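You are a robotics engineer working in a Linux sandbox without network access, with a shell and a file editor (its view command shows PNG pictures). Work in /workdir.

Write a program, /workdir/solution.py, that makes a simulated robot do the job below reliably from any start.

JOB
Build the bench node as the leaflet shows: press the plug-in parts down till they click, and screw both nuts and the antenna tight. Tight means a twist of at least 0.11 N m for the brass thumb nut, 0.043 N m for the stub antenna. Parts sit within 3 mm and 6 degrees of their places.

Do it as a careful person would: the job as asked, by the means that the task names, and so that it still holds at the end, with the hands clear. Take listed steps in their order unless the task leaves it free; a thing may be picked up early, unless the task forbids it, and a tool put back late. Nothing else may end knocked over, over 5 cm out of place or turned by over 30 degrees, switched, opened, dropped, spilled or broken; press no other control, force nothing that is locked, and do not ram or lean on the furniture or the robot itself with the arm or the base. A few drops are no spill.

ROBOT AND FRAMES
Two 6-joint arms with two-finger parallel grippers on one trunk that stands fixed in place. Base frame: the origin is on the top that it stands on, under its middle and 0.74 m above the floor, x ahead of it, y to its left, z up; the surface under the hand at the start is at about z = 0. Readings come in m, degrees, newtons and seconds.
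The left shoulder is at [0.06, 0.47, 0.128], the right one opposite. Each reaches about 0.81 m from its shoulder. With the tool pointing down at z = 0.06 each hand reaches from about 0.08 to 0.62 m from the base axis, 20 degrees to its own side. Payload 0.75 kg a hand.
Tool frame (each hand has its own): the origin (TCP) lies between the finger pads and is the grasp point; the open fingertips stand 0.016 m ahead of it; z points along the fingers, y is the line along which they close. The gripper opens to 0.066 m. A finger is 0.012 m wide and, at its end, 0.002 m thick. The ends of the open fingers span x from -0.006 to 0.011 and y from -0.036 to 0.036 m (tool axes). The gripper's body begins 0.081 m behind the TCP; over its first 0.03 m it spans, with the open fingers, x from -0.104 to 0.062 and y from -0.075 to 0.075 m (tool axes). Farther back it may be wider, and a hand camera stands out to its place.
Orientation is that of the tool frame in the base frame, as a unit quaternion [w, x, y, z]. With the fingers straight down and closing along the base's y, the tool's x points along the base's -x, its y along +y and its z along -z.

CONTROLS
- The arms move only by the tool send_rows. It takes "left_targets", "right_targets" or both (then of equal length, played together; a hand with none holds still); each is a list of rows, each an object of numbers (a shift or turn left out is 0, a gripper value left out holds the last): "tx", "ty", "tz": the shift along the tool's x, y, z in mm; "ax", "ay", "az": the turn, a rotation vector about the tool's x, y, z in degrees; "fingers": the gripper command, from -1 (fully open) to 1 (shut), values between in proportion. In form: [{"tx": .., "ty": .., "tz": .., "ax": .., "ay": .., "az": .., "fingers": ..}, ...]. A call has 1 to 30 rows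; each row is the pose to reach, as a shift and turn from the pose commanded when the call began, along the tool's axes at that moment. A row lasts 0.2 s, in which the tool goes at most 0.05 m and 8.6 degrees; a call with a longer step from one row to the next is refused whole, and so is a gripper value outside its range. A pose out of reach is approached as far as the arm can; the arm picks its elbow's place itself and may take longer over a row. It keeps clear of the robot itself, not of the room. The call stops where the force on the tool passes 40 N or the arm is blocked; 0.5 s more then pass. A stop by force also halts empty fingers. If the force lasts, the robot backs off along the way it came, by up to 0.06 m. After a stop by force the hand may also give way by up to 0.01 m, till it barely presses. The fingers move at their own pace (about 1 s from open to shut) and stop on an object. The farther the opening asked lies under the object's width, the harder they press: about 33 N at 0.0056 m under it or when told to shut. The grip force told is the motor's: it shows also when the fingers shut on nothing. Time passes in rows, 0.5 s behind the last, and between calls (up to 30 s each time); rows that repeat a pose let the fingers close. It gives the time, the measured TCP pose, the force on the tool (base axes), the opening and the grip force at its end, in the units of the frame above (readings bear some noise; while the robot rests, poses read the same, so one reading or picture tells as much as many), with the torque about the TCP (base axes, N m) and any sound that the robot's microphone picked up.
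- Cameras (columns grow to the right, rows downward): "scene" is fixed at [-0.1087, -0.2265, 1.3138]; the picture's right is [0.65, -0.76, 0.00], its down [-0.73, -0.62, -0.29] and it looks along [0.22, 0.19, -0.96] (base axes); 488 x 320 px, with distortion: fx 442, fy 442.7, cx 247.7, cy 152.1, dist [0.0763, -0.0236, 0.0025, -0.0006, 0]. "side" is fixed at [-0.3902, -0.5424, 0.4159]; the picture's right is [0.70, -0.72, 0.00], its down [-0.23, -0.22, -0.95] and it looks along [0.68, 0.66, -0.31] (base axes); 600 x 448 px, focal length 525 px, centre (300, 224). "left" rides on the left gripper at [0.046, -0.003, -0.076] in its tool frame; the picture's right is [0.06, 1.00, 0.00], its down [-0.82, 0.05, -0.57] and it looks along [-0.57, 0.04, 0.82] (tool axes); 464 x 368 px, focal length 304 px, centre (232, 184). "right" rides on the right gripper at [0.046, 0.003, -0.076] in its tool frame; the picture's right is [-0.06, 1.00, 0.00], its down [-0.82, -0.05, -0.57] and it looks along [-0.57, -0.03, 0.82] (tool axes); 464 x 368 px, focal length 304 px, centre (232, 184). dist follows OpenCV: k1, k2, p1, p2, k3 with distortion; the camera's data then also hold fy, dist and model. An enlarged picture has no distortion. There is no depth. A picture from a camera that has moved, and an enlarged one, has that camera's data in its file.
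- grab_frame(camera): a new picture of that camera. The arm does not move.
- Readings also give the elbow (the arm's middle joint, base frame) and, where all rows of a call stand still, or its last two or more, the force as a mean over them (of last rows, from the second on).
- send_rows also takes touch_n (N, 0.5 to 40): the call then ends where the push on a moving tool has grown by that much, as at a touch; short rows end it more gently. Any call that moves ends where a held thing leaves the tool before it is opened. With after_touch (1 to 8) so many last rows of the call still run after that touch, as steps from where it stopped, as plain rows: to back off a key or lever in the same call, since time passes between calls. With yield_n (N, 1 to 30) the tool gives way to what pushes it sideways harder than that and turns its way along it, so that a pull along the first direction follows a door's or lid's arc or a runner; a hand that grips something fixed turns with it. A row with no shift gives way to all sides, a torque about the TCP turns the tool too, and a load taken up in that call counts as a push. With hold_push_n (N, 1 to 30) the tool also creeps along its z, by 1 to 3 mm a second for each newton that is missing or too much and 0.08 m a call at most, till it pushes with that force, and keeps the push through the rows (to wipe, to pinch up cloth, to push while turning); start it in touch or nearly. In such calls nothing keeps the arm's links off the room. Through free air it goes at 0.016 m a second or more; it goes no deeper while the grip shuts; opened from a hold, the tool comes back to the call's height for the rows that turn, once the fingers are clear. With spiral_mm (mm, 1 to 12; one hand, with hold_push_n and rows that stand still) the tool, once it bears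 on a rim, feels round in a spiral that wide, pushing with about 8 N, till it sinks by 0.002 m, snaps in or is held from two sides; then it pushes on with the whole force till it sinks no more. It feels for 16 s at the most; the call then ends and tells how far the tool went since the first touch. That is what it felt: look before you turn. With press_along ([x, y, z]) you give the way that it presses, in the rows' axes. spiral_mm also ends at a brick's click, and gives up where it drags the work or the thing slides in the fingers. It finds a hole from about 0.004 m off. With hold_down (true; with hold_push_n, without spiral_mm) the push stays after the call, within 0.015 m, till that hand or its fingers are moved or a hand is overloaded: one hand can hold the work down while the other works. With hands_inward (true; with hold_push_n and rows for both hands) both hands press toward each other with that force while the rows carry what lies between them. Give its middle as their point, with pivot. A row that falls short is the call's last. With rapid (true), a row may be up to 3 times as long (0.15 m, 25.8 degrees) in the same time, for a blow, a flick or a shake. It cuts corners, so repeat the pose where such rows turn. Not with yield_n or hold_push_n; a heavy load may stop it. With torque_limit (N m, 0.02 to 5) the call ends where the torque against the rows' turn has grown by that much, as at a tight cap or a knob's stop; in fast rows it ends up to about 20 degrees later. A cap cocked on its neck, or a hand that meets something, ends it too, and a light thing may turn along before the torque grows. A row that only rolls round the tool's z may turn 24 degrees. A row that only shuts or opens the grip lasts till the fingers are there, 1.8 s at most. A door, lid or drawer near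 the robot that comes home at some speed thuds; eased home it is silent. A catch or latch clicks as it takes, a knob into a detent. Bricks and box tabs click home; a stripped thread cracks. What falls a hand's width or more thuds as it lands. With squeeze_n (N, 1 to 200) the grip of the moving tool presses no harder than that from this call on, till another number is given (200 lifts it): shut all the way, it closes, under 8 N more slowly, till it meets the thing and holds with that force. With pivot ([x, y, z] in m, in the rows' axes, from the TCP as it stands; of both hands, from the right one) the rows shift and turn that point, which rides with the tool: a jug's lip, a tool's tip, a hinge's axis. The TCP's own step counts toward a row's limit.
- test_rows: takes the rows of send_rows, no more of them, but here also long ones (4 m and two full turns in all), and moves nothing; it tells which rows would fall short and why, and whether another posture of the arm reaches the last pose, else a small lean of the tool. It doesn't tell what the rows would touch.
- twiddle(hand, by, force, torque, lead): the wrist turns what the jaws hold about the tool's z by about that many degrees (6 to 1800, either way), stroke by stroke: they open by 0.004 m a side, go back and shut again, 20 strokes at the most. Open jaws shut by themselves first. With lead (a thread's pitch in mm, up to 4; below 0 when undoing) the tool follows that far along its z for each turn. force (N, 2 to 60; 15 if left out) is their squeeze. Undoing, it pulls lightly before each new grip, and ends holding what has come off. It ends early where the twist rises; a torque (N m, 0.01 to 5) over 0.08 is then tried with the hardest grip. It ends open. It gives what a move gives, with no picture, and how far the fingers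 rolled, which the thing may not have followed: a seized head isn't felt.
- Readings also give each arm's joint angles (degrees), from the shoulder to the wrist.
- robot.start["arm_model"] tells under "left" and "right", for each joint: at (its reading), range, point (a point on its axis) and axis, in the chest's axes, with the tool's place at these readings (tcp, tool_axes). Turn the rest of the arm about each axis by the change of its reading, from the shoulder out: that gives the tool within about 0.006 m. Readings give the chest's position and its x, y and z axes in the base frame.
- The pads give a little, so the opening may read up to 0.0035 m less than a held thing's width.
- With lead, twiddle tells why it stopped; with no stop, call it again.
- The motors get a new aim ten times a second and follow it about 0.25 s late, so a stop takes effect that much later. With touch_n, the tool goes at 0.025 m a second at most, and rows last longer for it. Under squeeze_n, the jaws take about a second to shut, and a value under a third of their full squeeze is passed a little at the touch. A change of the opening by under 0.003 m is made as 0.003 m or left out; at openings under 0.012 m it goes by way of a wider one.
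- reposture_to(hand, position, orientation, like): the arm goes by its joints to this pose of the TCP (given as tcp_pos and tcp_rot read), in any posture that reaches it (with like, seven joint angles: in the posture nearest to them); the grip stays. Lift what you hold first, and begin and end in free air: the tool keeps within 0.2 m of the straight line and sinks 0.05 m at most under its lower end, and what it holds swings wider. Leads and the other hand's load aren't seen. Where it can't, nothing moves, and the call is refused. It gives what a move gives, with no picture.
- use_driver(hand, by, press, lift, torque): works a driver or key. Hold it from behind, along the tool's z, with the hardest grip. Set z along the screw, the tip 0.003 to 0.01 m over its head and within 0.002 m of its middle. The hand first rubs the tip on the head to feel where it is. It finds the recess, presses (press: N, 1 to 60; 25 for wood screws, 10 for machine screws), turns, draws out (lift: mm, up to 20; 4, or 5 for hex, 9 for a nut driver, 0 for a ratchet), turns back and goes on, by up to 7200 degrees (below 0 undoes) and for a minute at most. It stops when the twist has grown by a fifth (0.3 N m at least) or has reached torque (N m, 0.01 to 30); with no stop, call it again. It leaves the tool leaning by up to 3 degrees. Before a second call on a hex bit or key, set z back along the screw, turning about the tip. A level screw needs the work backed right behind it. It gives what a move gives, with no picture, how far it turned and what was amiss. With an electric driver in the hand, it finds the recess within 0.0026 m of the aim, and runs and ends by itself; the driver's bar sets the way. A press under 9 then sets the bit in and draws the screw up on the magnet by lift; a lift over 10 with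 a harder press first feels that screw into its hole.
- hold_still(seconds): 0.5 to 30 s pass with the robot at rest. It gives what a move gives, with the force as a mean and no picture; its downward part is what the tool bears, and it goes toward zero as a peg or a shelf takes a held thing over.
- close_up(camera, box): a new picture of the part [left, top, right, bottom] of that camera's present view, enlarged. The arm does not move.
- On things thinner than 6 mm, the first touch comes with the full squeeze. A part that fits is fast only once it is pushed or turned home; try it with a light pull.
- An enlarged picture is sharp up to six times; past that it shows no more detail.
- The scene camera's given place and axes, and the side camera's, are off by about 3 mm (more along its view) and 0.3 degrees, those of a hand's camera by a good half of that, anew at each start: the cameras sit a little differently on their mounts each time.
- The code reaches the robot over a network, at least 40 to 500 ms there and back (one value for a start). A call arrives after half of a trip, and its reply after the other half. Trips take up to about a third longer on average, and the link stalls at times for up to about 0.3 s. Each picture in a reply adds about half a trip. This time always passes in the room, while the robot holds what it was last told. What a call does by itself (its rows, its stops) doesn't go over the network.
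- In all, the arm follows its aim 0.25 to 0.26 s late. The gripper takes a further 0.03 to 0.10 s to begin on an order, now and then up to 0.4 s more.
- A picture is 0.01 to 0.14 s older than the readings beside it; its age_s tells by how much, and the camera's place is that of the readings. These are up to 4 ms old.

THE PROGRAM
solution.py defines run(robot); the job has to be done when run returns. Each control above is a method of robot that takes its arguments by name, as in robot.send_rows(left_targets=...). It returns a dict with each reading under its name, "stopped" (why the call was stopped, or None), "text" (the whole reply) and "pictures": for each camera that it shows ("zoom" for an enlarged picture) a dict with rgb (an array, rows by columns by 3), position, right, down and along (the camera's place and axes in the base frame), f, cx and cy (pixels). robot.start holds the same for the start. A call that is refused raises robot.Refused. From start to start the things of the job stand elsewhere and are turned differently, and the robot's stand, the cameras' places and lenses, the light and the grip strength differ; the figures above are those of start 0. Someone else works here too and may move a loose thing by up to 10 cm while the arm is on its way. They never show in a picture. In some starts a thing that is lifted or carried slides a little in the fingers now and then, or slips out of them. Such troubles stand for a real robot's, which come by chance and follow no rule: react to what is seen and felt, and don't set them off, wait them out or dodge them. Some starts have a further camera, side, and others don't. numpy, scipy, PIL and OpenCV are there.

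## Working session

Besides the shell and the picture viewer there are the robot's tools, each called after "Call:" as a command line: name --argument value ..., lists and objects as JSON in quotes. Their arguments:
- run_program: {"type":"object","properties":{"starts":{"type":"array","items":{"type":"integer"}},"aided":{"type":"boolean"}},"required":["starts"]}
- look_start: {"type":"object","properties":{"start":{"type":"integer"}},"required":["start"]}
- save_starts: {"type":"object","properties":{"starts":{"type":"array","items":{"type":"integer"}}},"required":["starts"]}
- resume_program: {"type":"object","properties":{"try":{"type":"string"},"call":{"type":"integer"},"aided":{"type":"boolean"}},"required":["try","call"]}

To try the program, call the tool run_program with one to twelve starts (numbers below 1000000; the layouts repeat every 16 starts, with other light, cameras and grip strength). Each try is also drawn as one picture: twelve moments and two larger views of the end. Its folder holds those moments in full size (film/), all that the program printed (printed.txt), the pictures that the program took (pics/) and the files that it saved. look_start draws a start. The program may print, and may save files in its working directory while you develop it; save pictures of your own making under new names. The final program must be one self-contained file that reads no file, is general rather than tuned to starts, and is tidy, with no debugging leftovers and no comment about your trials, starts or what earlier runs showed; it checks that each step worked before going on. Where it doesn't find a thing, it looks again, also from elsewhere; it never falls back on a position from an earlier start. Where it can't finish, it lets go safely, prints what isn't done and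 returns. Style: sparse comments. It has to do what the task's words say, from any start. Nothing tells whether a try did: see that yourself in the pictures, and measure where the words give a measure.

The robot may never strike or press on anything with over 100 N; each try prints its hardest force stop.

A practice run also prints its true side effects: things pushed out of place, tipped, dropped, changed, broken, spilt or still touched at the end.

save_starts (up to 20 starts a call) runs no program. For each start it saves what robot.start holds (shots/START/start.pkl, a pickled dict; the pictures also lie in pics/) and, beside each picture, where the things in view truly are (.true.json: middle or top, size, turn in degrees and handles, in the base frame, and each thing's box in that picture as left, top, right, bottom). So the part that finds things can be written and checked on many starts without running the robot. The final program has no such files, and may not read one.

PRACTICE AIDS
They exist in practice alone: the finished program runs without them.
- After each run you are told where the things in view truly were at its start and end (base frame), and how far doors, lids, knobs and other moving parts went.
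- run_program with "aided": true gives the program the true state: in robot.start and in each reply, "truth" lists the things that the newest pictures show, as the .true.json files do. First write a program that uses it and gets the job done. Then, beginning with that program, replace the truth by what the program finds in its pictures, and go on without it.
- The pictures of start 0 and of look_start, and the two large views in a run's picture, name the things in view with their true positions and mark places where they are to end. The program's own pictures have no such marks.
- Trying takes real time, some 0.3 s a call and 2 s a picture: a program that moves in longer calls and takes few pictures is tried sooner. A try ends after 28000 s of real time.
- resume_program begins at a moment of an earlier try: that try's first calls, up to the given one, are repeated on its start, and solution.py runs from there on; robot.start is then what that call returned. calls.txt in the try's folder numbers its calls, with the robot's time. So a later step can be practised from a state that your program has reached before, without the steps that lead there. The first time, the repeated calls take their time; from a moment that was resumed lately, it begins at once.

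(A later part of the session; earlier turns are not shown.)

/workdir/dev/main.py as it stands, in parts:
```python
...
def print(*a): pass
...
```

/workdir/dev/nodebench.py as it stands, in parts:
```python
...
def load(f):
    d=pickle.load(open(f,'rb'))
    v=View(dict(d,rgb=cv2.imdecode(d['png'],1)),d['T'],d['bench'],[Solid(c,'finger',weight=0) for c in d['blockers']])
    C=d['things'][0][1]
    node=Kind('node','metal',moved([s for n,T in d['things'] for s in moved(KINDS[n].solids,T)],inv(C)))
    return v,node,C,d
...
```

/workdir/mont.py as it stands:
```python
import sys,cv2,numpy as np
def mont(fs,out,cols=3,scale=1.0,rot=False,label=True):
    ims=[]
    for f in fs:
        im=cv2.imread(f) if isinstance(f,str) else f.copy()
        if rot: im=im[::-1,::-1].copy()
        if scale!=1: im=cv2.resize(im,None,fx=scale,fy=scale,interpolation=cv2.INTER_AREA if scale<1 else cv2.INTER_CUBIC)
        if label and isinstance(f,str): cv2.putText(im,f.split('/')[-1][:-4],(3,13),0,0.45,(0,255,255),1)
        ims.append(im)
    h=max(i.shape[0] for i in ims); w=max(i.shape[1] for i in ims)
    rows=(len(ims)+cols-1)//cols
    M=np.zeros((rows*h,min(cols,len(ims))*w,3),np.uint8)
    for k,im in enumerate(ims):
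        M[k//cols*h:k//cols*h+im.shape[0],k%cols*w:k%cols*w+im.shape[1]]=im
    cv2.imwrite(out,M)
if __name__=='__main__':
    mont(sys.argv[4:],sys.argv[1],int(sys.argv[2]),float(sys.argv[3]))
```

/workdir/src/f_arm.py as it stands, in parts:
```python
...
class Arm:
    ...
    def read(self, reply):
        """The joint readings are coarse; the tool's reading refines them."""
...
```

Call:
run_program --starts '[72,73,74,75,76,77,78,79,80,81,82,83]'

```text
start 72: the program ran to its end; ended at 1934 s after 949 calls; force stops 0; side effects: none; picture: runs/034_start72/film.png
truly, at the start (base frame, m): node chassis middle [0.232, -0.089, 0.021], turned -94.0 degrees; computer board middle [0.251, 0.093, 0.031], turned -85.0 degrees; controller board middle [0.359, 0.206, 0.008], turned -161.0 degrees; nylon spacer middle [0.158, -0.187, 0.01], turned 175.0 degrees; nylon spacer middle [0.245, 0.01, 0.01], turned 45.0 degrees; chip cooler middle [0.081, 0.027, 0.008], turned 176.0 degrees; brass thumb nut middle [0.459, 0.019, 0.008], turned -10.0 degrees; brass thumb nut middle [0.345, -0.267, 0.008], turned -155.0 degrees; four-pole plug middle [0.145, -0.111, 0.006], turned 60.0 degrees; three-pole plug middle [0.063, -0.107, 0.006], turned -170.0 degrees; radio module middle [0.145, -0.064, 0.01], turned -44.0 degrees; clip-in fan middle [0.15, -0.272, 0.01], turned 139.0 degrees; stub antenna middle [0.338, -0.206, 0.033], turned 98.0 degrees; purple fuse carrier middle [0.331, 0.52, 0.013], turned -99.0 degrees; grey fuse carrier middle [0.275, 0.52, 0.013], turned -84.0 degrees; locking bar middle [0.315, 0.38, 0.006], turned -90.0 degrees
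truly, at the end (base frame, m): node chassis middle [0.224, -0.102, 0.021], turned -94.0 degrees; computer board middle [0.223, -0.102, 0.022], turned -93.0 degrees; controller board middle [0.223, -0.101, 0.032], turned -94.0 degrees; nylon spacer middle [0.201, -0.113, 0.025], turned 105.0 degrees; nylon spacer middle [0.205, -0.055, 0.025], turned 153.0 degrees; chip cooler middle [0.222, -0.085, 0.024], turned -93.0 degrees; brass thumb nut middle [0.205, -0.055, 0.044], turned 18.0 degrees; brass thumb nut middle [0.201, -0.113, 0.044], turned -127.0 degrees; four-pole plug middle [0.233, -0.146, 0.047], turned -93.0 degrees; three-pole plug middle [0.205, -0.144, 0.047], turned -93.0 degrees; radio module middle [0.235, -0.121, 0.046], turned -95.0 degrees; clip-in fan middle [0.229, -0.086, 0.046], turned -94.0 degrees; stub antenna middle [0.246, -0.057, 0.066], turned -148.0 degrees; knurled nut middle [0.235, 0.444, 0.019], turned 90.0 degrees; knurled nut middle [0.235, 0.396, 0.019], turned 90.0 degrees; locking bar middle [0.315, 0.38, 0.006], turned -90.0 degrees
the spacer is not where it was
stopped in row 16 (right hand): the held thing left the tool; the commanded pose is now the measured one
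The bench node is built.

start 73: the program ran to its end; ended at 1734 s after 839 calls; force stops 0; side effects: none; picture: runs/034_start73/film.png
truly, at the start (base frame, m): node chassis middle [0.259, -0.049, 0.021], turned -89.0 degrees; computer board middle [0.222, 0.173, 0.031], turned -124.0 degrees; controller board middle [0.435, 0.232, 0.008], turned -77.0 degrees; nylon spacer middle [0.259, -0.202, 0.01], turned -37.0 degrees; nylon spacer middle [0.442, -0.148, 0.01], turned 82.0 degrees; chip cooler middle [0.405, -0.023, 0.008], turned -171.0 degrees; brass thumb nut middle [0.255, 0.074, 0.008], turned 175.0 degrees; brass thumb nut middle [0.167, -0.196, 0.008], turned 116.0 degrees; four-pole plug middle [0.331, -0.21, 0.006], turned 65.0 degrees; three-pole plug middle [0.14, -0.073, 0.006], turned 102.0 degrees; radio module middle [0.181, -0.064, 0.01], turned 26.0 degrees; clip-in fan middle [0.396, -0.258, 0.01], turned 19.0 degrees; stub antenna middle [0.339, -0.15, 0.033], turned 90.0 degrees; board rest middle [0.335, 0.13, 0.011], turned -90.0 degrees; peg block middle [0.34, -0.072, 0.008], turned -90.0 degrees; board rest middle [0.225, 0.178, 0.011], turned -124.0 degrees
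truly, at the end (base frame, m): node chassis middle [0.245, -0.045, 0.021], turned -97.0 degrees; computer board middle [0.246, -0.045, 0.022], turned -97.0 degrees; controller board middle [0.246, -0.045, 0.032], turned -97.0 degrees; nylon spacer middle [0.222, -0.056, 0.025], turned -135.0 degrees; nylon spacer middle [0.23, 0.002, 0.025], turned -18.0 degrees; chip cooler middle [0.246, -0.029, 0.024], turned 83.0 degrees; brass thumb nut middle [0.222, -0.056, 0.044], turned -147.0 degrees; brass thumb nut middle [0.229, 0.002, 0.044], turned 155.0 degrees; four-pole plug middle [0.254, -0.09, 0.047], turned -97.0 degrees; three-pole plug middle [0.226, -0.087, 0.047], turned -98.0 degrees; radio module middle [0.256, -0.065, 0.046], turned -97.0 degrees; clip-in fan middle [0.253, -0.031, 0.046], turned -97.0 degrees; stub antenna middle [0.271, -0.003, 0.066], turned -38.0 degrees; knurled nut middle [0.235, 0.446, 0.019], turned 90.0 degrees; knurled nut middle [0.235, 0.494, 0.019], turned 90.0 degrees; scrap tray middle [0.27, -0.465, 0.014], turned -90.0 degrees
The bench node is built.

start 74: the program ran to its end; ended at 1913 s after 1011 calls; force stops 1, the hardest at 41 N; side effects: none; picture: runs/034_start74/film.png
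truly, at the start (base frame, m): node chassis middle [0.394, -0.318, 0.021], turned 109.0 degrees; computer board middle [0.172, 0.019, 0.031], turned -71.0 degrees; controller board middle [0.452, 0.018, 0.008], turned -99.0 degrees; nylon spacer middle [0.343, -0.09, 0.018], turned -134.0 degrees; nylon spacer middle [0.181, -0.285, 0.01], turned 160.0 degrees; chip cooler middle [0.262, -0.107, 0.008], turned 47.0 degrees; brass thumb nut middle [0.298, 0.232, 0.008], turned 142.0 degrees; brass thumb nut middle [0.206, -0.153, 0.008], turned 85.0 degrees; four-pole plug middle [0.149, -0.076, 0.006], turned 59.0 degrees; three-pole plug middle [0.451, -0.179, 0.006], turned -8.0 degrees; radio module middle [0.281, -0.379, 0.01], turned -50.0 degrees; clip-in fan middle [0.073, -0.298, 0.01], turned 104.0 degrees; stub antenna middle [0.332, -0.177, 0.033], turned 90.0 degrees; board rest middle [0.335, 0.08, 0.011], turned -90.0 degrees; board rest middle [0.17, 0.024, 0.011], turned -71.0 degrees; peg block middle [0.331, -0.099, 0.008], turned -90.0 degrees
truly, at the end (base frame, m): node chassis middle [0.381, -0.324, 0.021], turned 104.0 degrees; computer board middle [0.381, -0.323, 0.022], turned 104.0 degrees; controller board middle [0.382, -0.324, 0.032], turned 104.0 degrees; nylon spacer middle [0.413, -0.361, 0.025], turned 113.0 degrees; chip cooler middle [0.387, -0.339, 0.024], turned 104.0 degrees; brass thumb nut middle [0.399, -0.306, 0.044], turned -20.0 degrees; brass thumb nut middle [0.413, -0.362, 0.044], turned -177.0 degrees; four-pole plug middle [0.359, -0.284, 0.047], turned 104.0 degrees; three-pole plug middle [0.386, -0.277, 0.047], turned 104.0 degrees; radio module middle [0.365, -0.308, 0.046], turned 104.0 degrees; clip-in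 fan middle [0.38, -0.339, 0.046], turned 104.0 degrees; stub antenna middle [0.373, -0.372, 0.066], turned -89.0 degrees; knurled nut middle [0.235, 0.444, 0.019], turned 90.0 degrees; knurled nut middle [0.235, 0.396, 0.019], turned 90.0 degrees; purple fuse carrier middle [0.33, 0.52, 0.013], turned -99.0 degrees; locking bar middle [0.315, 0.38, 0.006], turned -90.0 degrees
stopped in row 5 (right hand): the force on the tool passed its limit at 41 N (the readings are from after the stop); the commanded pose is now the measured one
the nut doesn't get tight
The bench node is built.

start 75: the program ran to its end; ended at 2265 s after 1045 calls; force stops 0; side effects: none; picture: runs/034_start75/film.png
truly, at the start (base frame, m): node chassis middle [0.077, -0.2, 0.021], turned -100.0 degrees; computer board middle [0.25, -0.06, 0.031], turned -101.0 degrees; controller board middle [0.462, -0.014, 0.008], turned 55.0 degrees; nylon spacer middle [0.053, -0.064, 0.01], turned -177.0 degrees; nylon spacer middle [0.215, -0.223, 0.01], turned 90.0 degrees; chip cooler middle [0.284, -0.163, 0.008], turned 57.0 degrees; brass thumb nut middle [0.276, -0.227, 0.008], turned 45.0 degrees; brass thumb nut middle [0.373, -0.161, 0.009], turned 106.0 degrees; four-pole plug middle [0.246, -0.369, 0.006], turned -97.0 degrees; three-pole plug middle [0.284, -0.299, 0.006], turned -173.0 degrees; radio module middle [0.453, -0.135, 0.01], turned -45.0 degrees; clip-in fan middle [0.445, -0.232, 0.01], turned -147.0 degrees; stub antenna middle [0.357, -0.284, 0.033], turned 97.0 degrees; purple fuse carrier middle [0.33, 0.42, 0.013], turned -99.0 degrees; grey fuse carrier middle [0.275, 0.42, 0.013], turned -84.0 degrees; scrap tray middle [0.271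, -0.615, 0.014], turned -90.0 degrees
truly, at the end (base frame, m): node chassis middle [0.23, 0.112, 0.021], turned -170.0 degrees; computer board middle [0.229, 0.112, 0.022], turned -170.0 degrees; controller board middle [0.229, 0.113, 0.032], turned -170.0 degrees; nylon spacer middle [0.27, 0.142, 0.025], turned 34.0 degrees; nylon spacer middle [0.213, 0.131, 0.025], turned -71.0 degrees; chip cooler middle [0.245, 0.117, 0.024], turned 10.0 degrees; brass thumb nut middle [0.27, 0.142, 0.044], turned -79.0 degrees; brass thumb nut middle [0.213, 0.132, 0.044], turned 6.0 degrees; four-pole plug middle [0.188, 0.093, 0.047], turned -170.0 degrees; three-pole plug middle [0.183, 0.12, 0.047], turned -170.0 degrees; radio module middle [0.213, 0.097, 0.046], turned -170.0 degrees; clip-in fan middle [0.245, 0.111, 0.046], turned -170.0 degrees; stub antenna middle [0.277, 0.101, 0.066], turned 42.0 degrees; grey fuse carrier middle [0.275, 0.42, 0.013], turned -84.0 degrees; purple fuse carrier middle [0.33, 0.42, 0.013], turned -99.0 degrees; orange fuse carrier middle [0.22, 0.42, 0.013], turned -87.0 degrees
The bench node is built.

start 76: the program ran to its end; ended at 1873 s after 920 calls; force stops 0; side effects: none; picture: runs/034_start76/film.png
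truly, at the start (base frame, m): node chassis middle [0.111, -0.254, 0.021], turned 0.0 degrees; computer board middle [0.244, -0.219, 0.031], turned -70.0 degrees; controller board middle [0.404, 0.041, 0.008], turned 143.0 degrees; nylon spacer middle [0.036, -0.11, 0.01], turned -48.0 degrees; nylon spacer middle [0.398, -0.365, 0.01], turned -159.0 degrees; chip cooler middle [0.262, -0.121, 0.008], turned 133.0 degrees; brass thumb nut middle [0.406, -0.163, 0.008], turned -82.0 degrees; brass thumb nut middle [0.402, -0.236, 0.008], turned 100.0 degrees; four-pole plug middle [0.295, -0.399, 0.006], turned 26.0 degrees; three-pole plug middle [0.298, -0.03, 0.006], turned 177.0 degrees; radio module middle [0.362, -0.228, 0.01], turned 83.0 degrees; clip-in fan middle [0.211, -0.459, 0.01], turned -174.0 degrees; stub antenna middle [0.349, -0.441, 0.033], turned 91.0 degrees; peg block middle [0.347, -0.363, 0.008], turned -89.0 degrees; card cage leaflet middle [0.609, 0.53, 0.133], turned -90.0 degrees; bench node leaflet middle [0.591, -0.308, 0.133], turned -90.0 degrees
truly, at the end (base frame, m): node chassis middle [0.217, 0.055, 0.021], turned -70.0 degrees; computer board middle [0.216, 0.054, 0.022], turned -70.0 degrees; controller board middle [0.216, 0.055, 0.032], turned -71.0 degrees; nylon spacer middle [0.181, 0.09, 0.025], turned 166.0 degrees; nylon spacer middle [0.2, 0.035, 0.025], turned 170.0 degrees; chip cooler middle [0.209, 0.069, 0.024], turned 110.0 degrees; brass thumb nut middle [0.201, 0.035, 0.044], turned -158.0 degrees; brass thumb nut middle [0.181, 0.09, 0.044], turned -81.0 degrees; four-pole plug middle [0.243, 0.018, 0.047], turned -70.0 degrees; three-pole plug middle [0.217, 0.009, 0.047], turned -70.0 degrees;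 radio module middle [0.235, 0.041, 0.046], turned -71.0 degrees; clip-in fan middle [0.216, 0.071, 0.046], turned -70.0 degrees; stub antenna middle [0.22, 0.104, 0.066], turned 140.0 degrees; peg block middle [0.347, -0.363, 0.008], turned -89.0 degrees; grey fuse carrier middle [0.275, 0.32, 0.013], turned -84.0 degrees; purple fuse carrier middle [0.331, 0.32, 0.013], turned -99.0 degrees
the radio is not where it was
The bench node is built.

start 77: the program ran to its end; ended at 2017 s after 922 calls; force stops 0; side effects: none; picture: runs/034_start77/film.png
truly, at the start (base frame, m): node chassis middle [0.124, -0.079, 0.021], turned -176.0 degrees; computer board middle [0.245, 0.092, 0.031], turned -77.0 degrees; controller board middle [0.411, 0.131, 0.008], turned 105.0 degrees; nylon spacer middle [0.065, -0.175, 0.01], turned 16.0 degrees; nylon spacer middle [0.396, -0.151, 0.01], turned -24.0 degrees; chip cooler middle [0.104, 0.088, 0.008], turned -80.0 degrees; brass thumb nut middle [0.371, -0.036, 0.008], turned -24.0 degrees; brass thumb nut middle [0.152, -0.296, 0.008], turned 131.0 degrees; four-pole plug middle [0.206, -0.161, 0.006], turned -59.0 degrees; three-pole plug middle [0.406, -0.252, 0.006], turned -116.0 degrees; radio module middle [0.424, -0.074, 0.01], turned -90.0 degrees; clip-in fan middle [0.126, -0.218, 0.01], turned -91.0 degrees; stub antenna middle [0.284, -0.214, 0.033], turned 88.0 degrees; board rest middle [0.335, 0.08, 0.011], turned -90.0 degrees; board rest middle [0.243, 0.098, 0.011], turned -77.0 degrees; peg block middle [0.287, -0.136, 0.008], turned -92.0 degrees
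truly, at the end (base frame, m): node chassis middle [0.271, -0.32, 0.021], turned 177.0 degrees; computer board middle [0.27, -0.32, 0.022], turned 177.0 degrees; controller board middle [0.271, -0.32, 0.032], turned 176.0 degrees; nylon spacer middle [0.317, -0.301, 0.025], turned 22.0 degrees; nylon spacer middle [0.259, -0.297, 0.025], turned 101.0 degrees; chip cooler middle [0.287, -0.319, 0.024], turned -2.0 degrees; brass thumb nut middle [0.259, -0.297, 0.044], turned -36.0 degrees; brass thumb nut middle [0.317, -0.3, 0.044], turned -146.0 degrees; four-pole plug middle [0.226, -0.329, 0.047], turned 176.0 degrees; three-pole plug middle [0.228, -0.302, 0.047], turned 176.0 degrees; radio module middle [0.251, -0.331, 0.046], turned 176.0 degrees; clip-in fan middle [0.286, -0.326, 0.046], turned 176.0 degrees; stub antenna middle [0.314, -0.343, 0.066], turned -113.0 degrees; knurled nut middle [0.235, 0.444, 0.019], turned 90.0 degrees; knurled nut middle [0.235, 0.396, 0.019], turned 90.0 degrees; grey fuse carrier middle [0.275, 0.52, 0.013], turned -84.0 degrees
the cooler is not where it was
stopped in row 7 (left hand): the held thing left the tool; the commanded pose is now the measured one
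The bench node is built.

start 78: the program ran to its end; ended at 2246 s after 927 calls; force stops 0; side effects: none; picture: runs/034_start78/film.png
truly, at the start (base frame, m): node chassis middle [0.212, -0.087, 0.021], turned 66.0 degrees; computer board middle [0.127, 0.116, 0.031], turned -91.0 degrees; controller board middle [0.285, 0.245, 0.008], turned -174.0 degrees; nylon spacer middle [0.418, -0.093, 0.01], turned -28.0 degrees; nylon spacer middle [0.205, -0.243, 0.01], turned 60.0 degrees; chip cooler middle [0.173, 0.231, 0.008], turned -21.0 degrees; brass thumb nut middle [0.335, 0.0, 0.009], turned 179.0 degrees; brass thumb nut middle [0.149, -0.255, 0.008], turned 100.0 degrees; four-pole plug middle [0.283, -0.306, 0.006], turned -47.0 degrees; three-pole plug middle [0.421, -0.25, 0.006], turned -98.0 degrees; radio module middle [0.118, 0.019, 0.01], turned -124.0 degrees; clip-in fan middle [0.4, -0.172, 0.01], turned -30.0 degrees; stub antenna middle [0.328, -0.186, 0.033], turned 90.0 degrees; peg block middle [0.328, -0.108, 0.008], turned -90.0 degrees; board rest middle [0.335, 0.13, 0.011], turned -90.0 degrees; board rest middle [0.127, 0.121, 0.011], turned -91.0 degrees
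truly, at the end (base frame, m): node chassis middle [0.207, -0.104, 0.021], turned 61.0 degrees; computer board middle [0.207, -0.103, 0.022], turned 60.0 degrees; controller board middle [0.206, -0.103, 0.032], turned 61.0 degrees; nylon spacer middle [0.232, -0.103, 0.025], turned 131.0 degrees; chip cooler middle [0.2, -0.118, 0.025], turned 60.0 degrees; brass thumb nut middle [0.232, -0.103, 0.044], turned 105.0 degrees; brass thumb nut middle [0.204, -0.154, 0.044], turned -164.0 degrees; four-pole plug middle [0.217, -0.058, 0.047], turned 61.0 degrees; three-pole plug middle [0.241, -0.072, 0.047], turned 61.0 degrees; radio module middle [0.204, -0.08, 0.046], turned 61.0 degrees; clip-in fan middle [0.195, -0.114, 0.046], turned 61.0 degrees; stub antenna middle [0.167, -0.133, 0.066], turned 88.0 degrees; knurled nut middle [0.235, 0.446, 0.019], turned 90.0 degrees; locking bar middle [0.316, 0.43, 0.006], turned -90.0 degrees; knurled nut middle [0.235, 0.494, 0.019], turned 90.0 degrees; scrap tray middle [0.271, -0.465, 0.014], turned -90.0 degrees
The bench node is built.

start 79: the program ran to its end; ended at 48 s after 14 calls; force stops 0; side effects: none; picture: runs/034_start79/film.png
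truly, at the start (base frame, m): node chassis middle [0.151, -0.099, 0.021], turned 176.0 degrees; computer board middle [0.246, 0.098, 0.031], turned -75.0 degrees; controller board middle [0.361, 0.206, 0.008], turned 54.0 degrees; nylon spacer middle [0.353, -0.072, 0.01], turned -124.0 degrees; nylon spacer middle [0.252, -0.097, 0.01], turned -17.0 degrees; chip cooler middle [0.233, 0.26, 0.008], turned -17.0 degrees; brass thumb nut middle [0.213, -0.205, 0.008], turned -104.0 degrees; brass thumb nut middle [0.412, -0.038, 0.008], turned -122.0 degrees; four-pole plug middle [0.267, -0.4, 0.006], turned 0.0 degrees; three-pole plug middle [0.269, -0.189, 0.006], turned 30.0 degrees; radio module middle [0.439, -0.175, 0.01], turned 173.0 degrees; clip-in fan middle [0.167, -0.279, 0.01], turned -165.0 degrees; stub antenna middle [0.34, -0.285, 0.033], turned 96.0 degrees; board rest middle [0.335, 0.08, 0.011], turned -90.0 degrees; board rest middle [0.245, 0.103, 0.011], turned -75.0 degrees; peg block middle [0.332, -0.207, 0.008], turned -84.0 degrees
truly, at the end (base frame, m): node chassis middle [0.151, -0.099, 0.021], turned 176.0 degrees; computer board middle [0.246, 0.098, 0.031], turned -75.0 degrees; controller board middle [0.361, 0.206, 0.008], turned 54.0 degrees; nylon spacer middle [0.353, -0.072, 0.01], turned -124.0 degrees; nylon spacer middle [0.252, -0.097, 0.01], turned -17.0 degrees; chip cooler middle [0.233, 0.26, 0.008], turned -17.0 degrees; brass thumb nut middle [0.213, -0.205, 0.008], turned -104.0 degrees; brass thumb nut middle [0.412, -0.038, 0.008], turned -122.0 degrees; four-pole plug middle [0.267, -0.4, 0.006], turned 0.0 degrees; three-pole plug middle [0.269, -0.189, 0.006], turned 30.0 degrees; radio module middle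 [0.439, -0.175, 0.01], turned 173.0 degrees; clip-in fan middle [0.167, -0.279, 0.01], turned -165.0 degrees; stub antenna middle [0.34, -0.285, 0.033], turned 96.0 degrees; scrap tray middle [0.271, -0.515, 0.014], turned -90.0 degrees; long thumb nut middle [0.191, -0.656, 0.057], turned -90.0 degrees; peg block middle [0.332, -0.207, 0.008], turned -84.0 degrees
stopped in row 24 (left hand): the arm was blocked; the commanded pose is now the measured one
stopped in row 25 (left hand): the arm was blocked; the commanded pose is now the measured one
stopped in row 25 (left hand): the arm was blocked; the commanded pose is now the measured one
stopped in row 25 (left hand): the arm was blocked; the commanded pose is now the measured one
a pose was out of reach
stopped in row 25 (left hand): the arm was blocked; the commanded pose is now the measured one
a pose was out of reach
Not fitted: computer board, cooler, spacer, spacer, controller board, nut, nut, three-pole plug, four-pole plug, radio, fan, antenna

start 80: the program ran to its end; ended at 1927 s after 916 calls; force stops 0; side effects: none; picture: runs/034_start80/film.png
truly, at the start (base frame, m): node chassis middle [0.186, 0.263, 0.021], turned 28.0 degrees; computer board middle [0.255, 0.019, 0.031], turned -84.0 degrees; controller board middle [0.345, 0.203, 0.008], turned -153.0 degrees; nylon spacer middle [0.194, -0.053, 0.01], turned -73.0 degrees; nylon spacer middle [0.262, 0.125, 0.01], turned -107.0 degrees; chip cooler middle [0.441, 0.116, 0.008], turned -161.0 degrees; brass thumb nut middle [0.257, -0.292, 0.008], turned 81.0 degrees; brass thumb nut middle [0.358, -0.102, 0.016], turned -81.0 degrees; four-pole plug middle [0.315, -0.245, 0.006], turned -124.0 degrees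; three-pole plug middle [0.174, 0.061, 0.006], turned 102.0 degrees; radio module middle [0.423, -0.058, 0.01], turned 108.0 degrees; clip-in fan middle [0.271, -0.121, 0.01], turned 102.0 degrees; stub antenna middle [0.348, -0.184, 0.033], turned 89.0 degrees; peg block middle [0.35, -0.106, 0.008], turned -91.0 degrees; board rest middle [0.335, 0.08, 0.011], turned -90.0 degrees; board rest middle [0.255, 0.025, 0.011], turned -84.0 degrees
truly, at the end (base frame, m): node chassis middle [0.177, 0.277, 0.021], turned 16.0 degrees; computer board middle [0.178, 0.277, 0.022], turned 16.0 degrees; controller board middle [0.178, 0.277, 0.032], turned 16.0 degrees; nylon spacer middle [0.139, 0.243, 0.025], turned -109.0 degrees; nylon spacer middle [0.196, 0.259, 0.025], turned -75.0 degrees; chip cooler middle [0.163, 0.27, 0.024], turned 16.0 degrees; brass thumb nut middle [0.139, 0.243, 0.044], turned 12.0 degrees; brass thumb nut middle [0.195, 0.259, 0.044], turned 134.0 degrees; four-pole plug middle [0.216, 0.301, 0.047], turned 16.0 degrees; three-pole plug middle [0.224, 0.274, 0.048], turned 16.0 degrees; radio module middle [0.192, 0.294, 0.046], turned 15.0 degrees; clip-in fan middle [0.162, 0.277, 0.046], turned 15.0 degrees; stub antenna middle [0.129, 0.284, 0.066], turned -34.0 degrees; knurled nut middle [0.235, 0.444, 0.019], turned 90.0 degrees; knurled nut middle [0.235, 0.396, 0.019], turned 90.0 degrees; grey fuse carrier middle [0.275, 0.52, 0.013], turned -84.0 degrees
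the fingers missed the cooler
the nut is not where it was
The bench node is built.

start 81: the program ran to its end; ended at 1825 s after 873 calls; force stops 0; side effects: none; picture: runs/034_start81/film.png
truly, at the start (base frame, m): node chassis middle [0.254, -0.097, 0.021], turned 99.0 degrees; computer board middle [0.237, 0.062, 0.031], turned -70.0 degrees; controller board middle [0.11, 0.099, 0.008], turned -74.0 degrees; nylon spacer middle [0.332, 0.217, 0.01], turned -58.0 degrees; nylon spacer middle [0.131, -0.164, 0.01], turned 33.0 degrees; chip cooler middle [0.121, -0.05, 0.008], turned 50.0 degrees; brass thumb nut middle [0.265, -0.236, 0.008], turned 30.0 degrees; brass thumb nut middle [0.174, -0.201, 0.008], turned 111.0 degrees; four-pole plug middle [0.129, -0.12, 0.006], turned -163.0 degrees; three-pole plug middle [0.465, -0.243, 0.006], turned 24.0 degrees; radio module middle [0.169, -0.404, 0.01], turned 99.0 degrees; clip-in fan middle [0.414, 0.038, 0.01], turned -1.0 degrees; stub antenna middle [0.359, -0.26, 0.033], turned 96.0 degrees; board rest middle [0.235, 0.067, 0.011], turned -70.0 degrees; board rest middle [0.335, 0.08, 0.011], turned -90.0 degrees; peg block middle [0.351, -0.182, 0.008], turned -84.0 degrees
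truly, at the end (base frame, m): node chassis middle [0.26, -0.12, 0.021], turned 82.0 degrees; computer board middle [0.261, -0.119, 0.022], turned 82.0 degrees; controller board middle [0.26, -0.12, 0.032], turned 82.0 degrees; nylon spacer middle [0.275, -0.168, 0.025], turned 61.0 degrees; nylon spacer middle [0.284, -0.111, 0.025], turned -123.0 degrees; chip cooler middle [0.26, -0.136, 0.024], turned -98.0 degrees; brass thumb nut middle [0.276, -0.167, 0.044], turned -94.0 degrees; brass thumb nut middle [0.284, -0.11, 0.044], turned -28.0 degrees; four-pole plug middle [0.253, -0.075, 0.047], turned 82.0 degrees; three-pole plug middle [0.281, -0.079, 0.047], turned 82.0 degrees; radio module middle [0.25, -0.1, 0.046], turned 82.0 degrees; clip-in fan middle [0.253, -0.135, 0.046], turned 82.0 degrees; stub antenna middle [0.234, -0.162, 0.066], turned -28.0 degrees; knurled nut middle [0.235, 0.444, 0.019], turned 90.0 degrees; knurled nut middle [0.235, 0.396, 0.019], turned 90.0 degrees; grey fuse carrier middle [0.275, 0.52, 0.013], turned -84.0 degrees
a pose was out of reach
the radio can't be put down there
The bench node is built.

start 82: the program ran to its end; ended at 1626 s after 858 calls; force stops 0; side effects: none; picture: runs/034_start82/film.png
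truly, at the start (base frame, m): node chassis middle [0.254, -0.03, 0.021], turned -99.0 degrees; computer board middle [0.257, 0.151, 0.031], turned -85.0 degrees; controller board middle [0.44, 0.207, 0.008], turned 61.0 degrees; nylon spacer middle [0.471, -0.045, 0.01], turned 163.0 degrees; nylon spacer middle [0.245, -0.164, 0.01], turned 32.0 degrees; chip cooler middle [0.064, 0.083, 0.008], turned 137.0 degrees; brass thumb nut middle [0.123, -0.09, 0.008], turned 107.0 degrees; brass thumb nut middle [0.373, -0.2, 0.008], turned 78.0 degrees; four-pole plug middle [0.309, -0.225, 0.006], turned -33.0 degrees; three-pole plug middle [0.137, -0.036, 0.006], turned 127.0 degrees; radio module middle [0.258, -0.261, 0.01], turned -112.0 degrees; clip-in fan middle [0.197, -0.153, 0.01], turned 166.0 degrees; stub antenna middle [0.379, -0.112, 0.033], turned 102.0 degrees; peg block middle [0.363, -0.036, 0.008], turned -78.0 degrees; board rest middle [0.335, 0.13, 0.011], turned -90.0 degrees; board rest middle [0.256, 0.157, 0.011], turned -85.0 degrees
truly, at the end (base frame, m): node chassis middle [0.244, -0.038, 0.021], turned -97.0 degrees; computer board middle [0.244, -0.038, 0.022], turned -97.0 degrees; controller board middle [0.244, -0.038, 0.032], turned -97.0 degrees; nylon spacer middle [0.221, -0.049, 0.025], turned 120.0 degrees; nylon spacer middle [0.228, 0.009, 0.025], turned 3.0 degrees; chip cooler middle [0.244, -0.022, 0.024], turned -97.0 degrees; brass thumb nut middle [0.221, -0.049, 0.044], turned 172.0 degrees; brass thumb nut middle [0.228, 0.009, 0.044], turned -72.0 degrees; four-pole plug middle [0.251, -0.083, 0.047], turned -98.0 degrees; three-pole plug middle [0.223, -0.08, 0.047], turned -98.0 degrees; radio module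 middle [0.254, -0.059, 0.046], turned -98.0 degrees; clip-in fan middle [0.251, -0.024, 0.046], turned -98.0 degrees; stub antenna middle [0.27, 0.004, 0.066], turned -17.0 degrees; knurled nut middle [0.235, 0.446, 0.019], turned 90.0 degrees; knurled nut middle [0.235, 0.494, 0.019], turned 90.0 degrees; locking bar middle [0.315, 0.43, 0.006], turned -90.0 degrees
The bench node is built.

start 83: the program ran to its end; ended at 1633 s after 836 calls; force stops 0; side effects: none; picture: runs/034_start83/film.png
truly, at the start (base frame, m): node chassis middle [0.162, -0.159, 0.021], turned -84.0 degrees; computer board middle [0.262, 0.055, 0.031], turned -88.0 degrees; controller board middle [0.131, 0.005, 0.008], turned 126.0 degrees; nylon spacer middle [0.193, 0.187, 0.01], turned 146.0 degrees; nylon spacer middle [0.43, -0.248, 0.01], turned -127.0 degrees; chip cooler middle [0.414, 0.086, 0.008], turned -106.0 degrees; brass thumb nut middle [0.4, -0.059, 0.008], turned 155.0 degrees; brass thumb nut middle [0.265, -0.041, 0.008], turned 83.0 degrees; four-pole plug middle [0.402, 0.019, 0.006], turned 79.0 degrees; three-pole plug middle [0.31, -0.325, 0.006], turned 62.0 degrees; radio module middle [0.123, -0.311, 0.01], turned -108.0 degrees; clip-in fan middle [0.45, -0.091, 0.01], turned -8.0 degrees; stub antenna middle [0.348, -0.21, 0.033], turned 87.0 degrees; board rest middle [0.262, 0.061, 0.011], turned -88.0 degrees; board rest middle [0.335, 0.08, 0.011], turned -90.0 degrees; peg block middle [0.352, -0.133, 0.008], turned -93.0 degrees
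truly, at the end (base frame, m): node chassis middle [0.179, -0.196, 0.021], turned -81.0 degrees; computer board middle [0.179, -0.197, 0.022], turned -82.0 degrees; controller board middle [0.179, -0.197, 0.032], turned -81.0 degrees; nylon spacer middle [0.159, -0.212, 0.025], turned 23.0 degrees; nylon spacer middle [0.15, -0.155, 0.025], turned -133.0 degrees; chip cooler middle [0.174, -0.181, 0.024], turned 98.0 degrees; brass thumb nut middle [0.159, -0.213, 0.044], turned 39.0 degrees; brass thumb nut middle [0.15, -0.155, 0.044], turned 146.0 degrees; four-pole plug middle [0.198, -0.238, 0.047], turned -80.0 degrees; three-pole plug middle [0.17, -0.242, 0.048], turned -82.0 degrees; radio module middle [0.194, -0.213, 0.046], turned -81.0 degrees; clip-in fan middle [0.181, -0.181, 0.046], turned -81.0 degrees; stub antenna middle [0.191, -0.149, 0.066], turned 93.0 degrees; knurled nut middle [0.235, 0.444, 0.019], turned 90.0 degrees; knurled nut middle [0.235, 0.396, 0.019], turned 90.0 degrees; grey fuse carrier middle [0.275, 0.52, 0.013], turned -84.0 degrees
The bench node is built.
```

View /workdir/runs/034_start79/film.png

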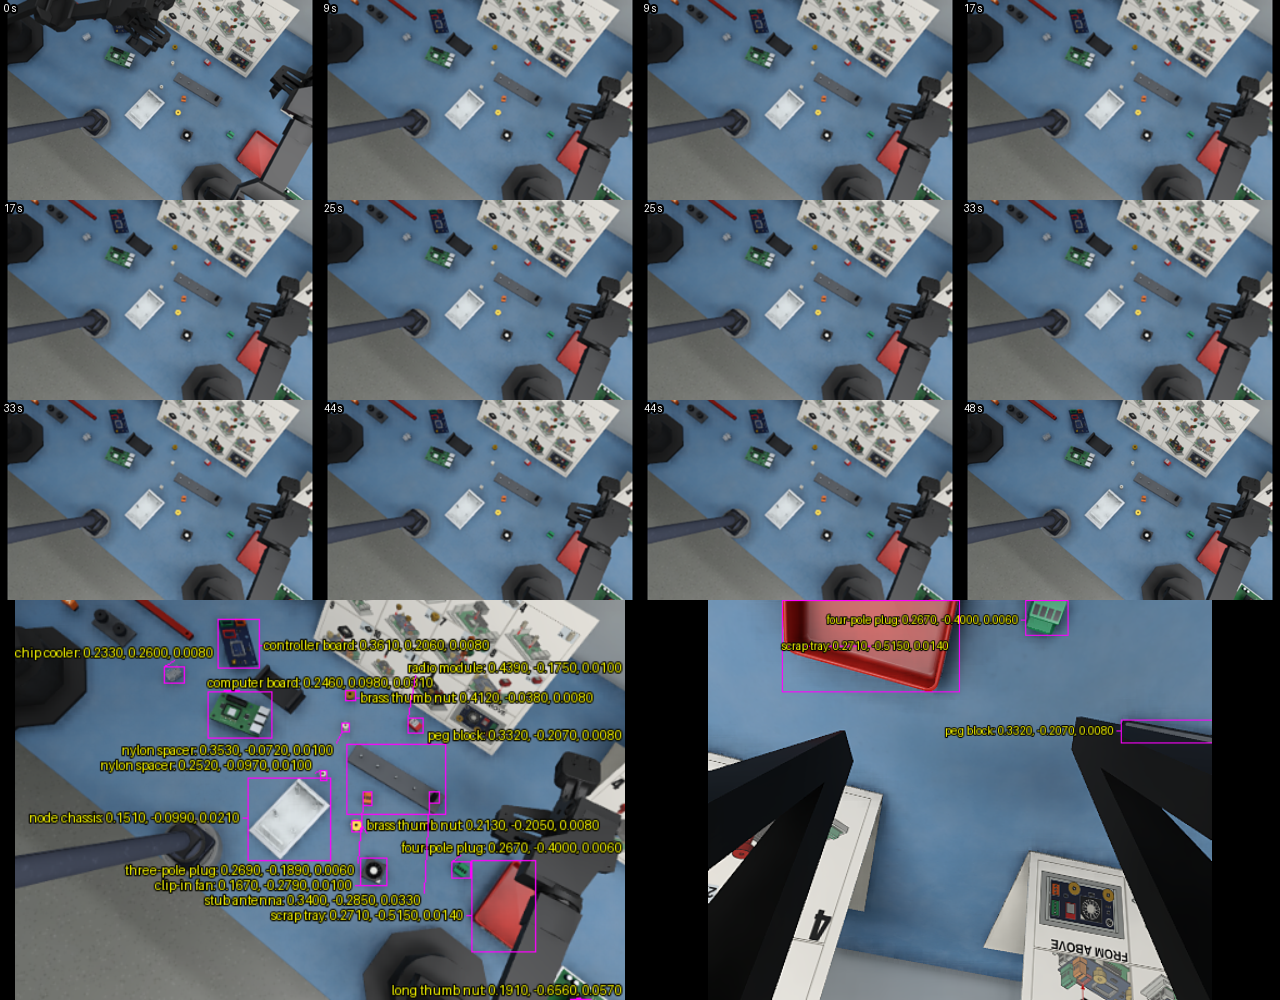

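```bash
cd /workdir && cp solution.py old/solution_034.py; cat runs/034_start79/calls.txt; ls runs/034_start79/pics runs/034_start79/film
```

```text
1 2.8 s send_rows
2 9.0 s send_rows
3 10.4 s send_rows
4 16.9 s send_rows
5 18.8 s send_rows
6 25.2 s send_rows
7 26.5 s send_rows
8 33.0 s send_rows
9 34.5 s send_rows
10 36.4 s send_rows
11 38.0 s send_rows
12 44.4 s send_rows
13 45.7 s send_rows
14 47.4 s send_rows
runs/034_start79/film:
00_0s.png
01_9s.png
02_9s.png
03_17s.png
04_17s.png
05_25s.png
06_25s.png
07_33s.png
08_33s.png
09_44s.png
10_44s.png
11_48s.png

runs/034_start79/pics:
000_left.json
000_left.png
000_right.json
000_right.png
000_scene.json
000_scene.png
000_side.json
000_side.png
```

Call:
save_starts --starts '[79]'

```text
shots/79: start.pkl, pics/000_scene.true.json, pics/000_right.true.json, pics/000_left.true.json, pics/000_side.true.json
```

```bash
cd /workdir && cat > /tmp/t3.py <<'E'
exec(open('/workdir/dev/load.py').read())
import os
for n in sorted(map(int,os.listdir('shots'))):
    s=pickle.load(open(f'shots/{n}/start.pkl','rb'))
    print(n,*[(np.array(s[h+'_joint angles']).round(0),np.array(s[h+'_tcp_pos'])) for h in('left','right')])
s=pickle.load(open('shots/79/start.pkl','rb'))
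print(s['arm_model']['left']); print(s['text'])
E
python3 /tmp/t3.py | cut -c1-2500
```

```text
0 (array([52., 16.,  0., 71.,  0., 93., 52.]), array([0.33, 0.13, 0.21])) (array([52., 17.,  0., 70.,  0., 94., 52.]), array([ 0.33, -0.12,  0.21]))
1 (array([ 64.,  42.,   0.,  29.,   0., 110.,  64.]), array([ 0.29, -0.  ,  0.21])) (array([ 20.,  -2.,   0.,  80.,  -0., 102.,  20.]), array([ 0.38, -0.35,  0.29]))
2 (array([ 54.,  30.,   0.,  50.,   0., 101.,  54.]), array([0.35, 0.07, 0.21])) (array([ 49.,   2.,   0.,  75.,   0., 104.,  49.]), array([ 0.29, -0.2 ,  0.29]))
3 (array([ 64.,  49.,   0.,  15.,   0., 117.,  64.]), array([ 0.29, -0.01,  0.21])) (array([29., -8.,  0., 94., -0., 95., 28.]), array([ 0.34, -0.32,  0.26]))
4 (array([-0., -4.,  0., 99.,  0., 85., -0.]), array([0.4 , 0.47, 0.2 ])) (array([ 36., -12.,   0.,  82.,  -0., 111.,  36.]), array([ 0.28, -0.31,  0.34]))
5 (array([ 0., -4.,  0., 99., -0., 85., -0.]), array([0.4 , 0.47, 0.2 ])) (array([ 36., -11.,   0.,  79.,  -0., 112.,  36.]), array([ 0.29, -0.31,  0.34]))
6 (array([ 64.,  51.,   0.,  12.,   0., 118.,  64.]), array([ 0.29, -0.01,  0.21])) (array([  9., -12.,   0., 101.,  -0.,  91.,   9.]), array([ 0.35, -0.43,  0.24]))
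7 (array([ 64.,  43.,   0.,  26.,   0., 111.,  64.]), array([ 0.29, -0.  ,  0.21])) (array([ 17.,  -1.,   0.,  80.,   0., 101.,  17.]), array([ 0.39, -0.37,  0.29]))
8 (array([ 0., -4.,  0., 89., -0., 95.,  0.]), array([0.4 , 0.47, 0.26])) (array([16., -5.,  0., 90.,  0., 96., 15.]), array([ 0.38, -0.38,  0.26]))
9 (array([ 56.,  42.,   0.,  28.,   0., 110.,  56.]), array([0.35, 0.03, 0.21])) (array([ 29.,  -6.,   0.,  83.,   0., 104.,  29.]), array([ 0.34, -0.31,  0.3 ]))
10 (array([ 64.,  37.,   0.,  38.,   0., 106.,  63.]), array([0.29, 0.01, 0.21])) (array([ 37.,  -7.,   0.,  85.,   0., 103.,  37.]), array([ 0.31, -0.28,  0.3 ]))
11 (array([ 0., -4.,  0., 90., -0., 94.,  0.]), array([0.4 , 0.47, 0.25])) (array([ 28., -16.,   0., 102.,   0.,  95.,  28.]), array([ 0.3 , -0.34,  0.26]))
12 (array([ 64.,  41.,   0.,  30.,   0., 109.,  64.]), array([ 0.29, -0.  ,  0.21])) (array([ 15.,  -7.,   0.,  83.,  -0., 104.,  15.]), array([ 0.36, -0.39,  0.3 ]))
13 (array([ 64.,  42.,   0.,  30.,   0., 110.,  64.]), array([ 0.29, -0.  ,  0.21])) (array([ 8., -3.,  0., 89., -0., 95.,  8.]), array([ 0.4 , -0.42,  0.25]))
14 (array([ 56.,  40.,   0.,  33.,   0., 108.,  56.]), array([0.35, 0.04, 0.21])) (array([ 36., -12.,   0.,  83.,  -0., 110.,  36.]), array([ 0.28, -0.31,  0.33]))
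15 (array([ -0.,  -3.,   0.,  84.,   0., 100.,  -0.]), array([0.4 , 0.47, 0.28])) (array([ 17., -10.,   0.,  90.,   0., 100.,  17.]), array([ 0.35, -0.38,  0.29]))
79 (array([ 64.,  51.,   0.,  11.,   0., 119.,  64.]), array([ 0.29, -0.01,  0.21])) (array([  7., -11.,   0.,  87.,   0., 104.,   7.]), array([ 0.35, -0.43,  0.3 ]))
100 (array([ -0.,  -3.,   0.,  81.,   0., 103.,  -0.]), array([0.4 , 0.47, 0.29])) (array([  4.,  -5.,   0.,  82.,  -0., 103.,   4.]), array([ 0.39, -0.45,  0.3 ]))
101 (array([ 63.,  35.,   0.,  42.,   0., 104.,  63.]), array([0.29, 0.02, 0.21])) (array([ 29., -12.,   0.,  81.,   0., 111.,  29.]), array([ 0.3 , -0.34,  0.34]))
102 (array([ -0.,  -3.,   0.,  81.,   0., 102.,  -0.]), array([0.4 , 0.47, 0.29])) (array([ 14., -20.,   0.,  98.,  -0., 103.,  14.]), array([ 0.3 , -0.41,  0.3 ]))
103 (array([ 64.,  38.,   0.,  37.,   0., 106.,  63.]), array([0.29, 0.01, 0.21])) (array([ 49.,  -4.,   0.,  78.,   0., 107.,  49.]), array([ 0.27, -0.23,  0.32]))
104 (array([ 0., -3.,  0., 86., -0., 98.,  0.]), array([0.4 , 0.47, 0.27])) (array([ 22., -20.,   0., 101.,   0.,  99.,  21.]), array([ 0.29, -0.38,  0.28]))
105 (array([ 55.,  35.,   0.,  38.,   0., 108.,  55.]), array([0.35, 0.06, 0.23])) (array([34.,  2.,  0., 82.,  0., 96., 34.]), array([ 0.37, -0.26,  0.25]))
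106 (array([ 63.,  35.,   0.,  41.,   0., 105.,  63.]), array([0.29, 0.01, 0.21])) (array([ 19.,  -8.,   0.,  85.,  -0., 104.,  19.]), array([ 0.35, -0.37,  0.3 ]))
107 (array([ 0., -4.,  0., 99., -0., 85.,  0.]), array([0.4 , 0.47, 0.2 ])) (array([ 36., -13.,   0.,  87.,   0., 107.,  36.]), array([ 0.28, -0.31,  0.32]))
108 (array([ 0., -4.,  0., 99., -0., 85.,  0.]), array([0.4 , 0.47, 0.2 ])) (array([ 36., -14.,   0.,  87.,   0., 108.,  36.]), array([ 0.28, -0.31,  0.32]))
109 (array([ 64.,  41.,   0.,  31.,   0., 109.,  64.]), array([0.29, 0.  , 0.21])) (array([ 8., -7.,  0., 93., -0., 95.,  8.]), array([ 0.37, -0.43,  0.26]))
110 (array([ 55.,  36.,   0.,  40.,   0., 105.,  55.]), array([0.35, 0.05, 0.21])) (array([29., -5.,  0., 95., -0., 91., 29.]), array([ 0.35, -0.31,  0.24]))
111 (array([-0., -4.,  0., 99.,  0., 85., -0.]), array([0.4 , 0.47, 0.2 ])) (array([ 36., -16.,   0.,  84.,   0., 112.,  35.]), array([ 0.27, -0.32,  0.34]))
112 (array([50.,  4.,  0., 79., -0., 98., 50.]), array([0.3 , 0.18, 0.26])) (array([53., 23.,  0., 62.,  0., 96., 53.]), array([ 0.34, -0.1 ,  0.21]))
113 (array([ 56.,  44.,   0.,  24.,   0., 112.,  56.]), array([0.35, 0.03, 0.21])) (array([ 37.,  -6.,   0.,  80.,   0., 107.,  37.]), array([ 0.31, -0.28,  0.32]))
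114 (array([53., 23.,  0., 61.,  0., 97., 53.]), array([0.34, 0.09, 0.21])) (array([ 49.,  -3.,   0.,  76.,   0., 108.,  49.]), array([ 0.27, -0.22,  0.32]))
115 (array([ 64.,  39.,   0.,  34.,   0., 108.,  64.]), array([0.29, 0.01, 0.21])) (array([ 31., -10.,   0.,  93.,  -0.,  97.,  31.]), array([ 0.32, -0.31,  0.27]))
116 (array([-0., -4.,  0., 86.,  0., 98., -0.]), array([0.4 , 0.47, 0.27])) (array([ 15., -17.,   0.,  99.,  -0.,  99.,  15.]), array([ 0.31, -0.4 ,  0.27]))
117 (array([ 63.,  35.,   0.,  41.,   0., 104.,  63.]), array([0.29, 0.01, 0.21])) (array([ 12.,  -5.,   0.,  84.,   0., 101.,  12.]), array([ 0.38, -0.4 ,  0.29]))
118 (array([-0., -4.,  0., 99.,  0., 86., -0.]), array([0.4 , 0.47, 0.2 ])) (array([  1.,  -9.,   0.,  80.,  -0., 110.,   0.]), array([ 0.35, -0.47,  0.33]))
119 (array([ 64.,  46.,   0.,  22.,   0., 114.,  64.]), array([ 0.29, -0.01,  0.21])) (array([ 37.,  -9.,   0.,  83.,   0., 107.,  36.]), array([ 0.3 , -0.29,  0.32]))
{'at': [64.5, 51.11, 0.0, 11.42, 0.14, 118.58, 64.41], 'range': [[-175.0, 175.0], [-104.0, 70.0], [0.0, 0.0], [2.0, 178.0], [-175.0, 175.0], [-105.0, 126.0], [-175.0, 175.0]], 'point': [[0.06, 0.47, -0.048], [0.06, 0.47, 0.0], [0.06, 0.47, 0.0], [0.1766, 0.2255, 0.142], [0.253, 0.0653, 0.2343], [0.2912, -0.0148, 0.2804], [0.2901, -0.013, 0.1757]], 'axis': [[0.0, 0.0, -1.0], [0.9026, 0.4305, 0.0], [0.0, 0.0, 0.0], [0.9026, 0.4305, 0.0], [-0.3819, 0.8008, -0.4613], [0.9031, 0.4295, -0.0022], [0.0103, -0.0166, 0.9998]], 'slides': [False, False, False, False, False, False, False], 'tcp': [0.2892, -0.0114, 0.0807], 'tool_axes': [[-1.0, 0.0019, 0.0095], [0.002, 0.9999, 0.0166], [-0.0095, 0.0166, -0.9998]]}
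time: 0.0
left_tcp_pos: [0.2891, -0.0113, 0.2086]
left_tcp_rot: [-0.004, 0.001, 1.0, 0.009]
left_force: [-0.2, -0.8, 0.8]
left_wrist_torque: [0.09, 0.04, -0.03]
left_grip_width: 0.0659
left_gripper_force: 0.0
left_joint angles: [64.5, 51.1, 0.0, 11.4, 0.1, 118.6, 64.4]
left_elbow: [0.1771, 0.2259, 0.27]
right_tcp_pos: [0.3515, -0.4326, 0.3032]
right_tcp_rot: [-0.003, -0.001, 1.0, -0.001]
right_force: [-0.8, 0.4, 0.3]
right_wrist_torque: [-0.01, -0.04, -0.01]
right_grip_width: 0.0659
right_gripper_force: 0.0
right_joint angles: [7.3, -10.7, 0.0, 87.4, 0.0, 103.6, 7.2]
right_elbow: [0.063, -0.4699, 0.4341]
chest position: [0.0001, 0.0001, 0.1281]
chest axes: [[1.0, 0.0004, 0.0], [-0.0004, 1.0, 0.0], [0.0, 0.0, 1.0]]
```

```bash
cd /workdir && P=runs/034_start79/pics; python3 mont.py /tmp/a.jpg 2 1.0 $P/000_left.png $P/000_side.png $P/000_scene.png $P/000_right.png
```

```text
(no output)
```

View /tmp/a.jpg

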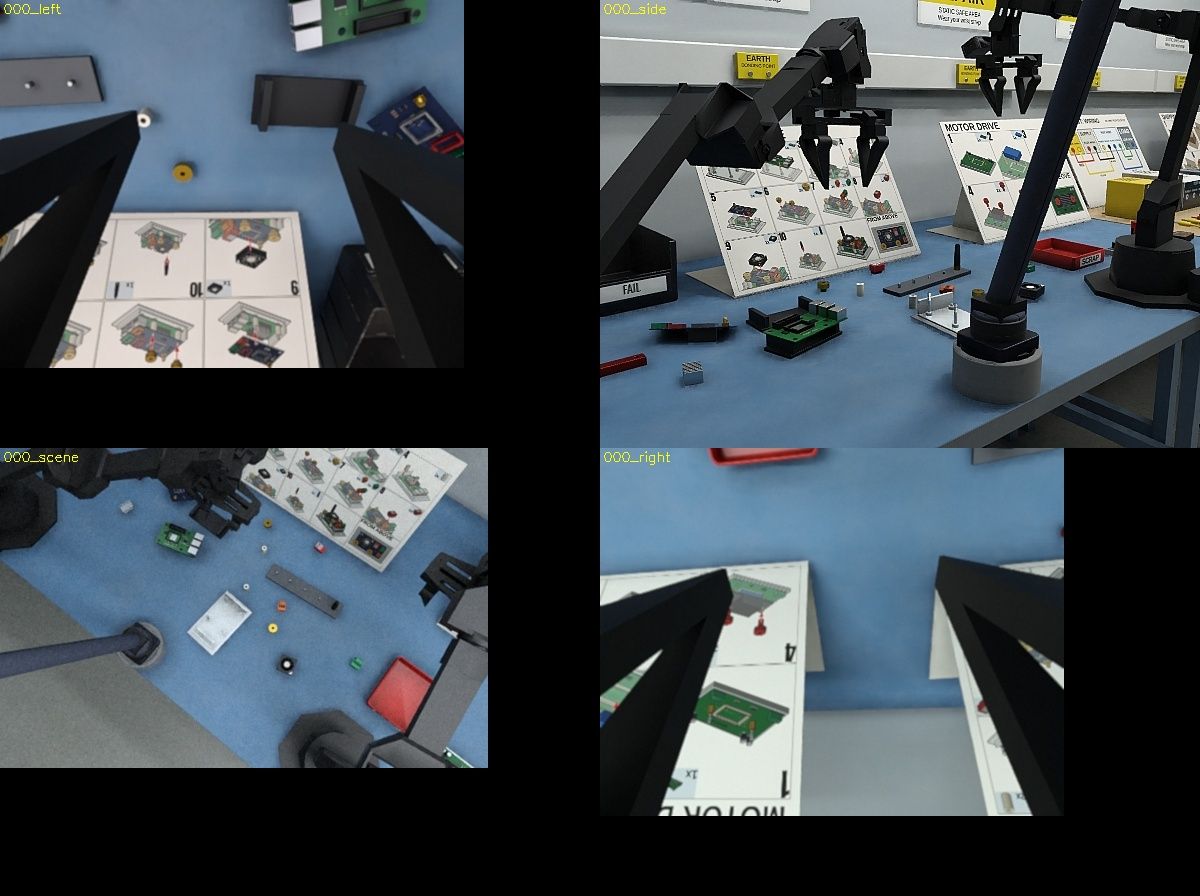

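```bash
cd /workdir && cat > solution.py <<'E'
def run(robot):
    print(robot.start["text"])
    for c in ("side",):
        robot.grab_frame(camera=c)
E
```

```text
(no output)
```

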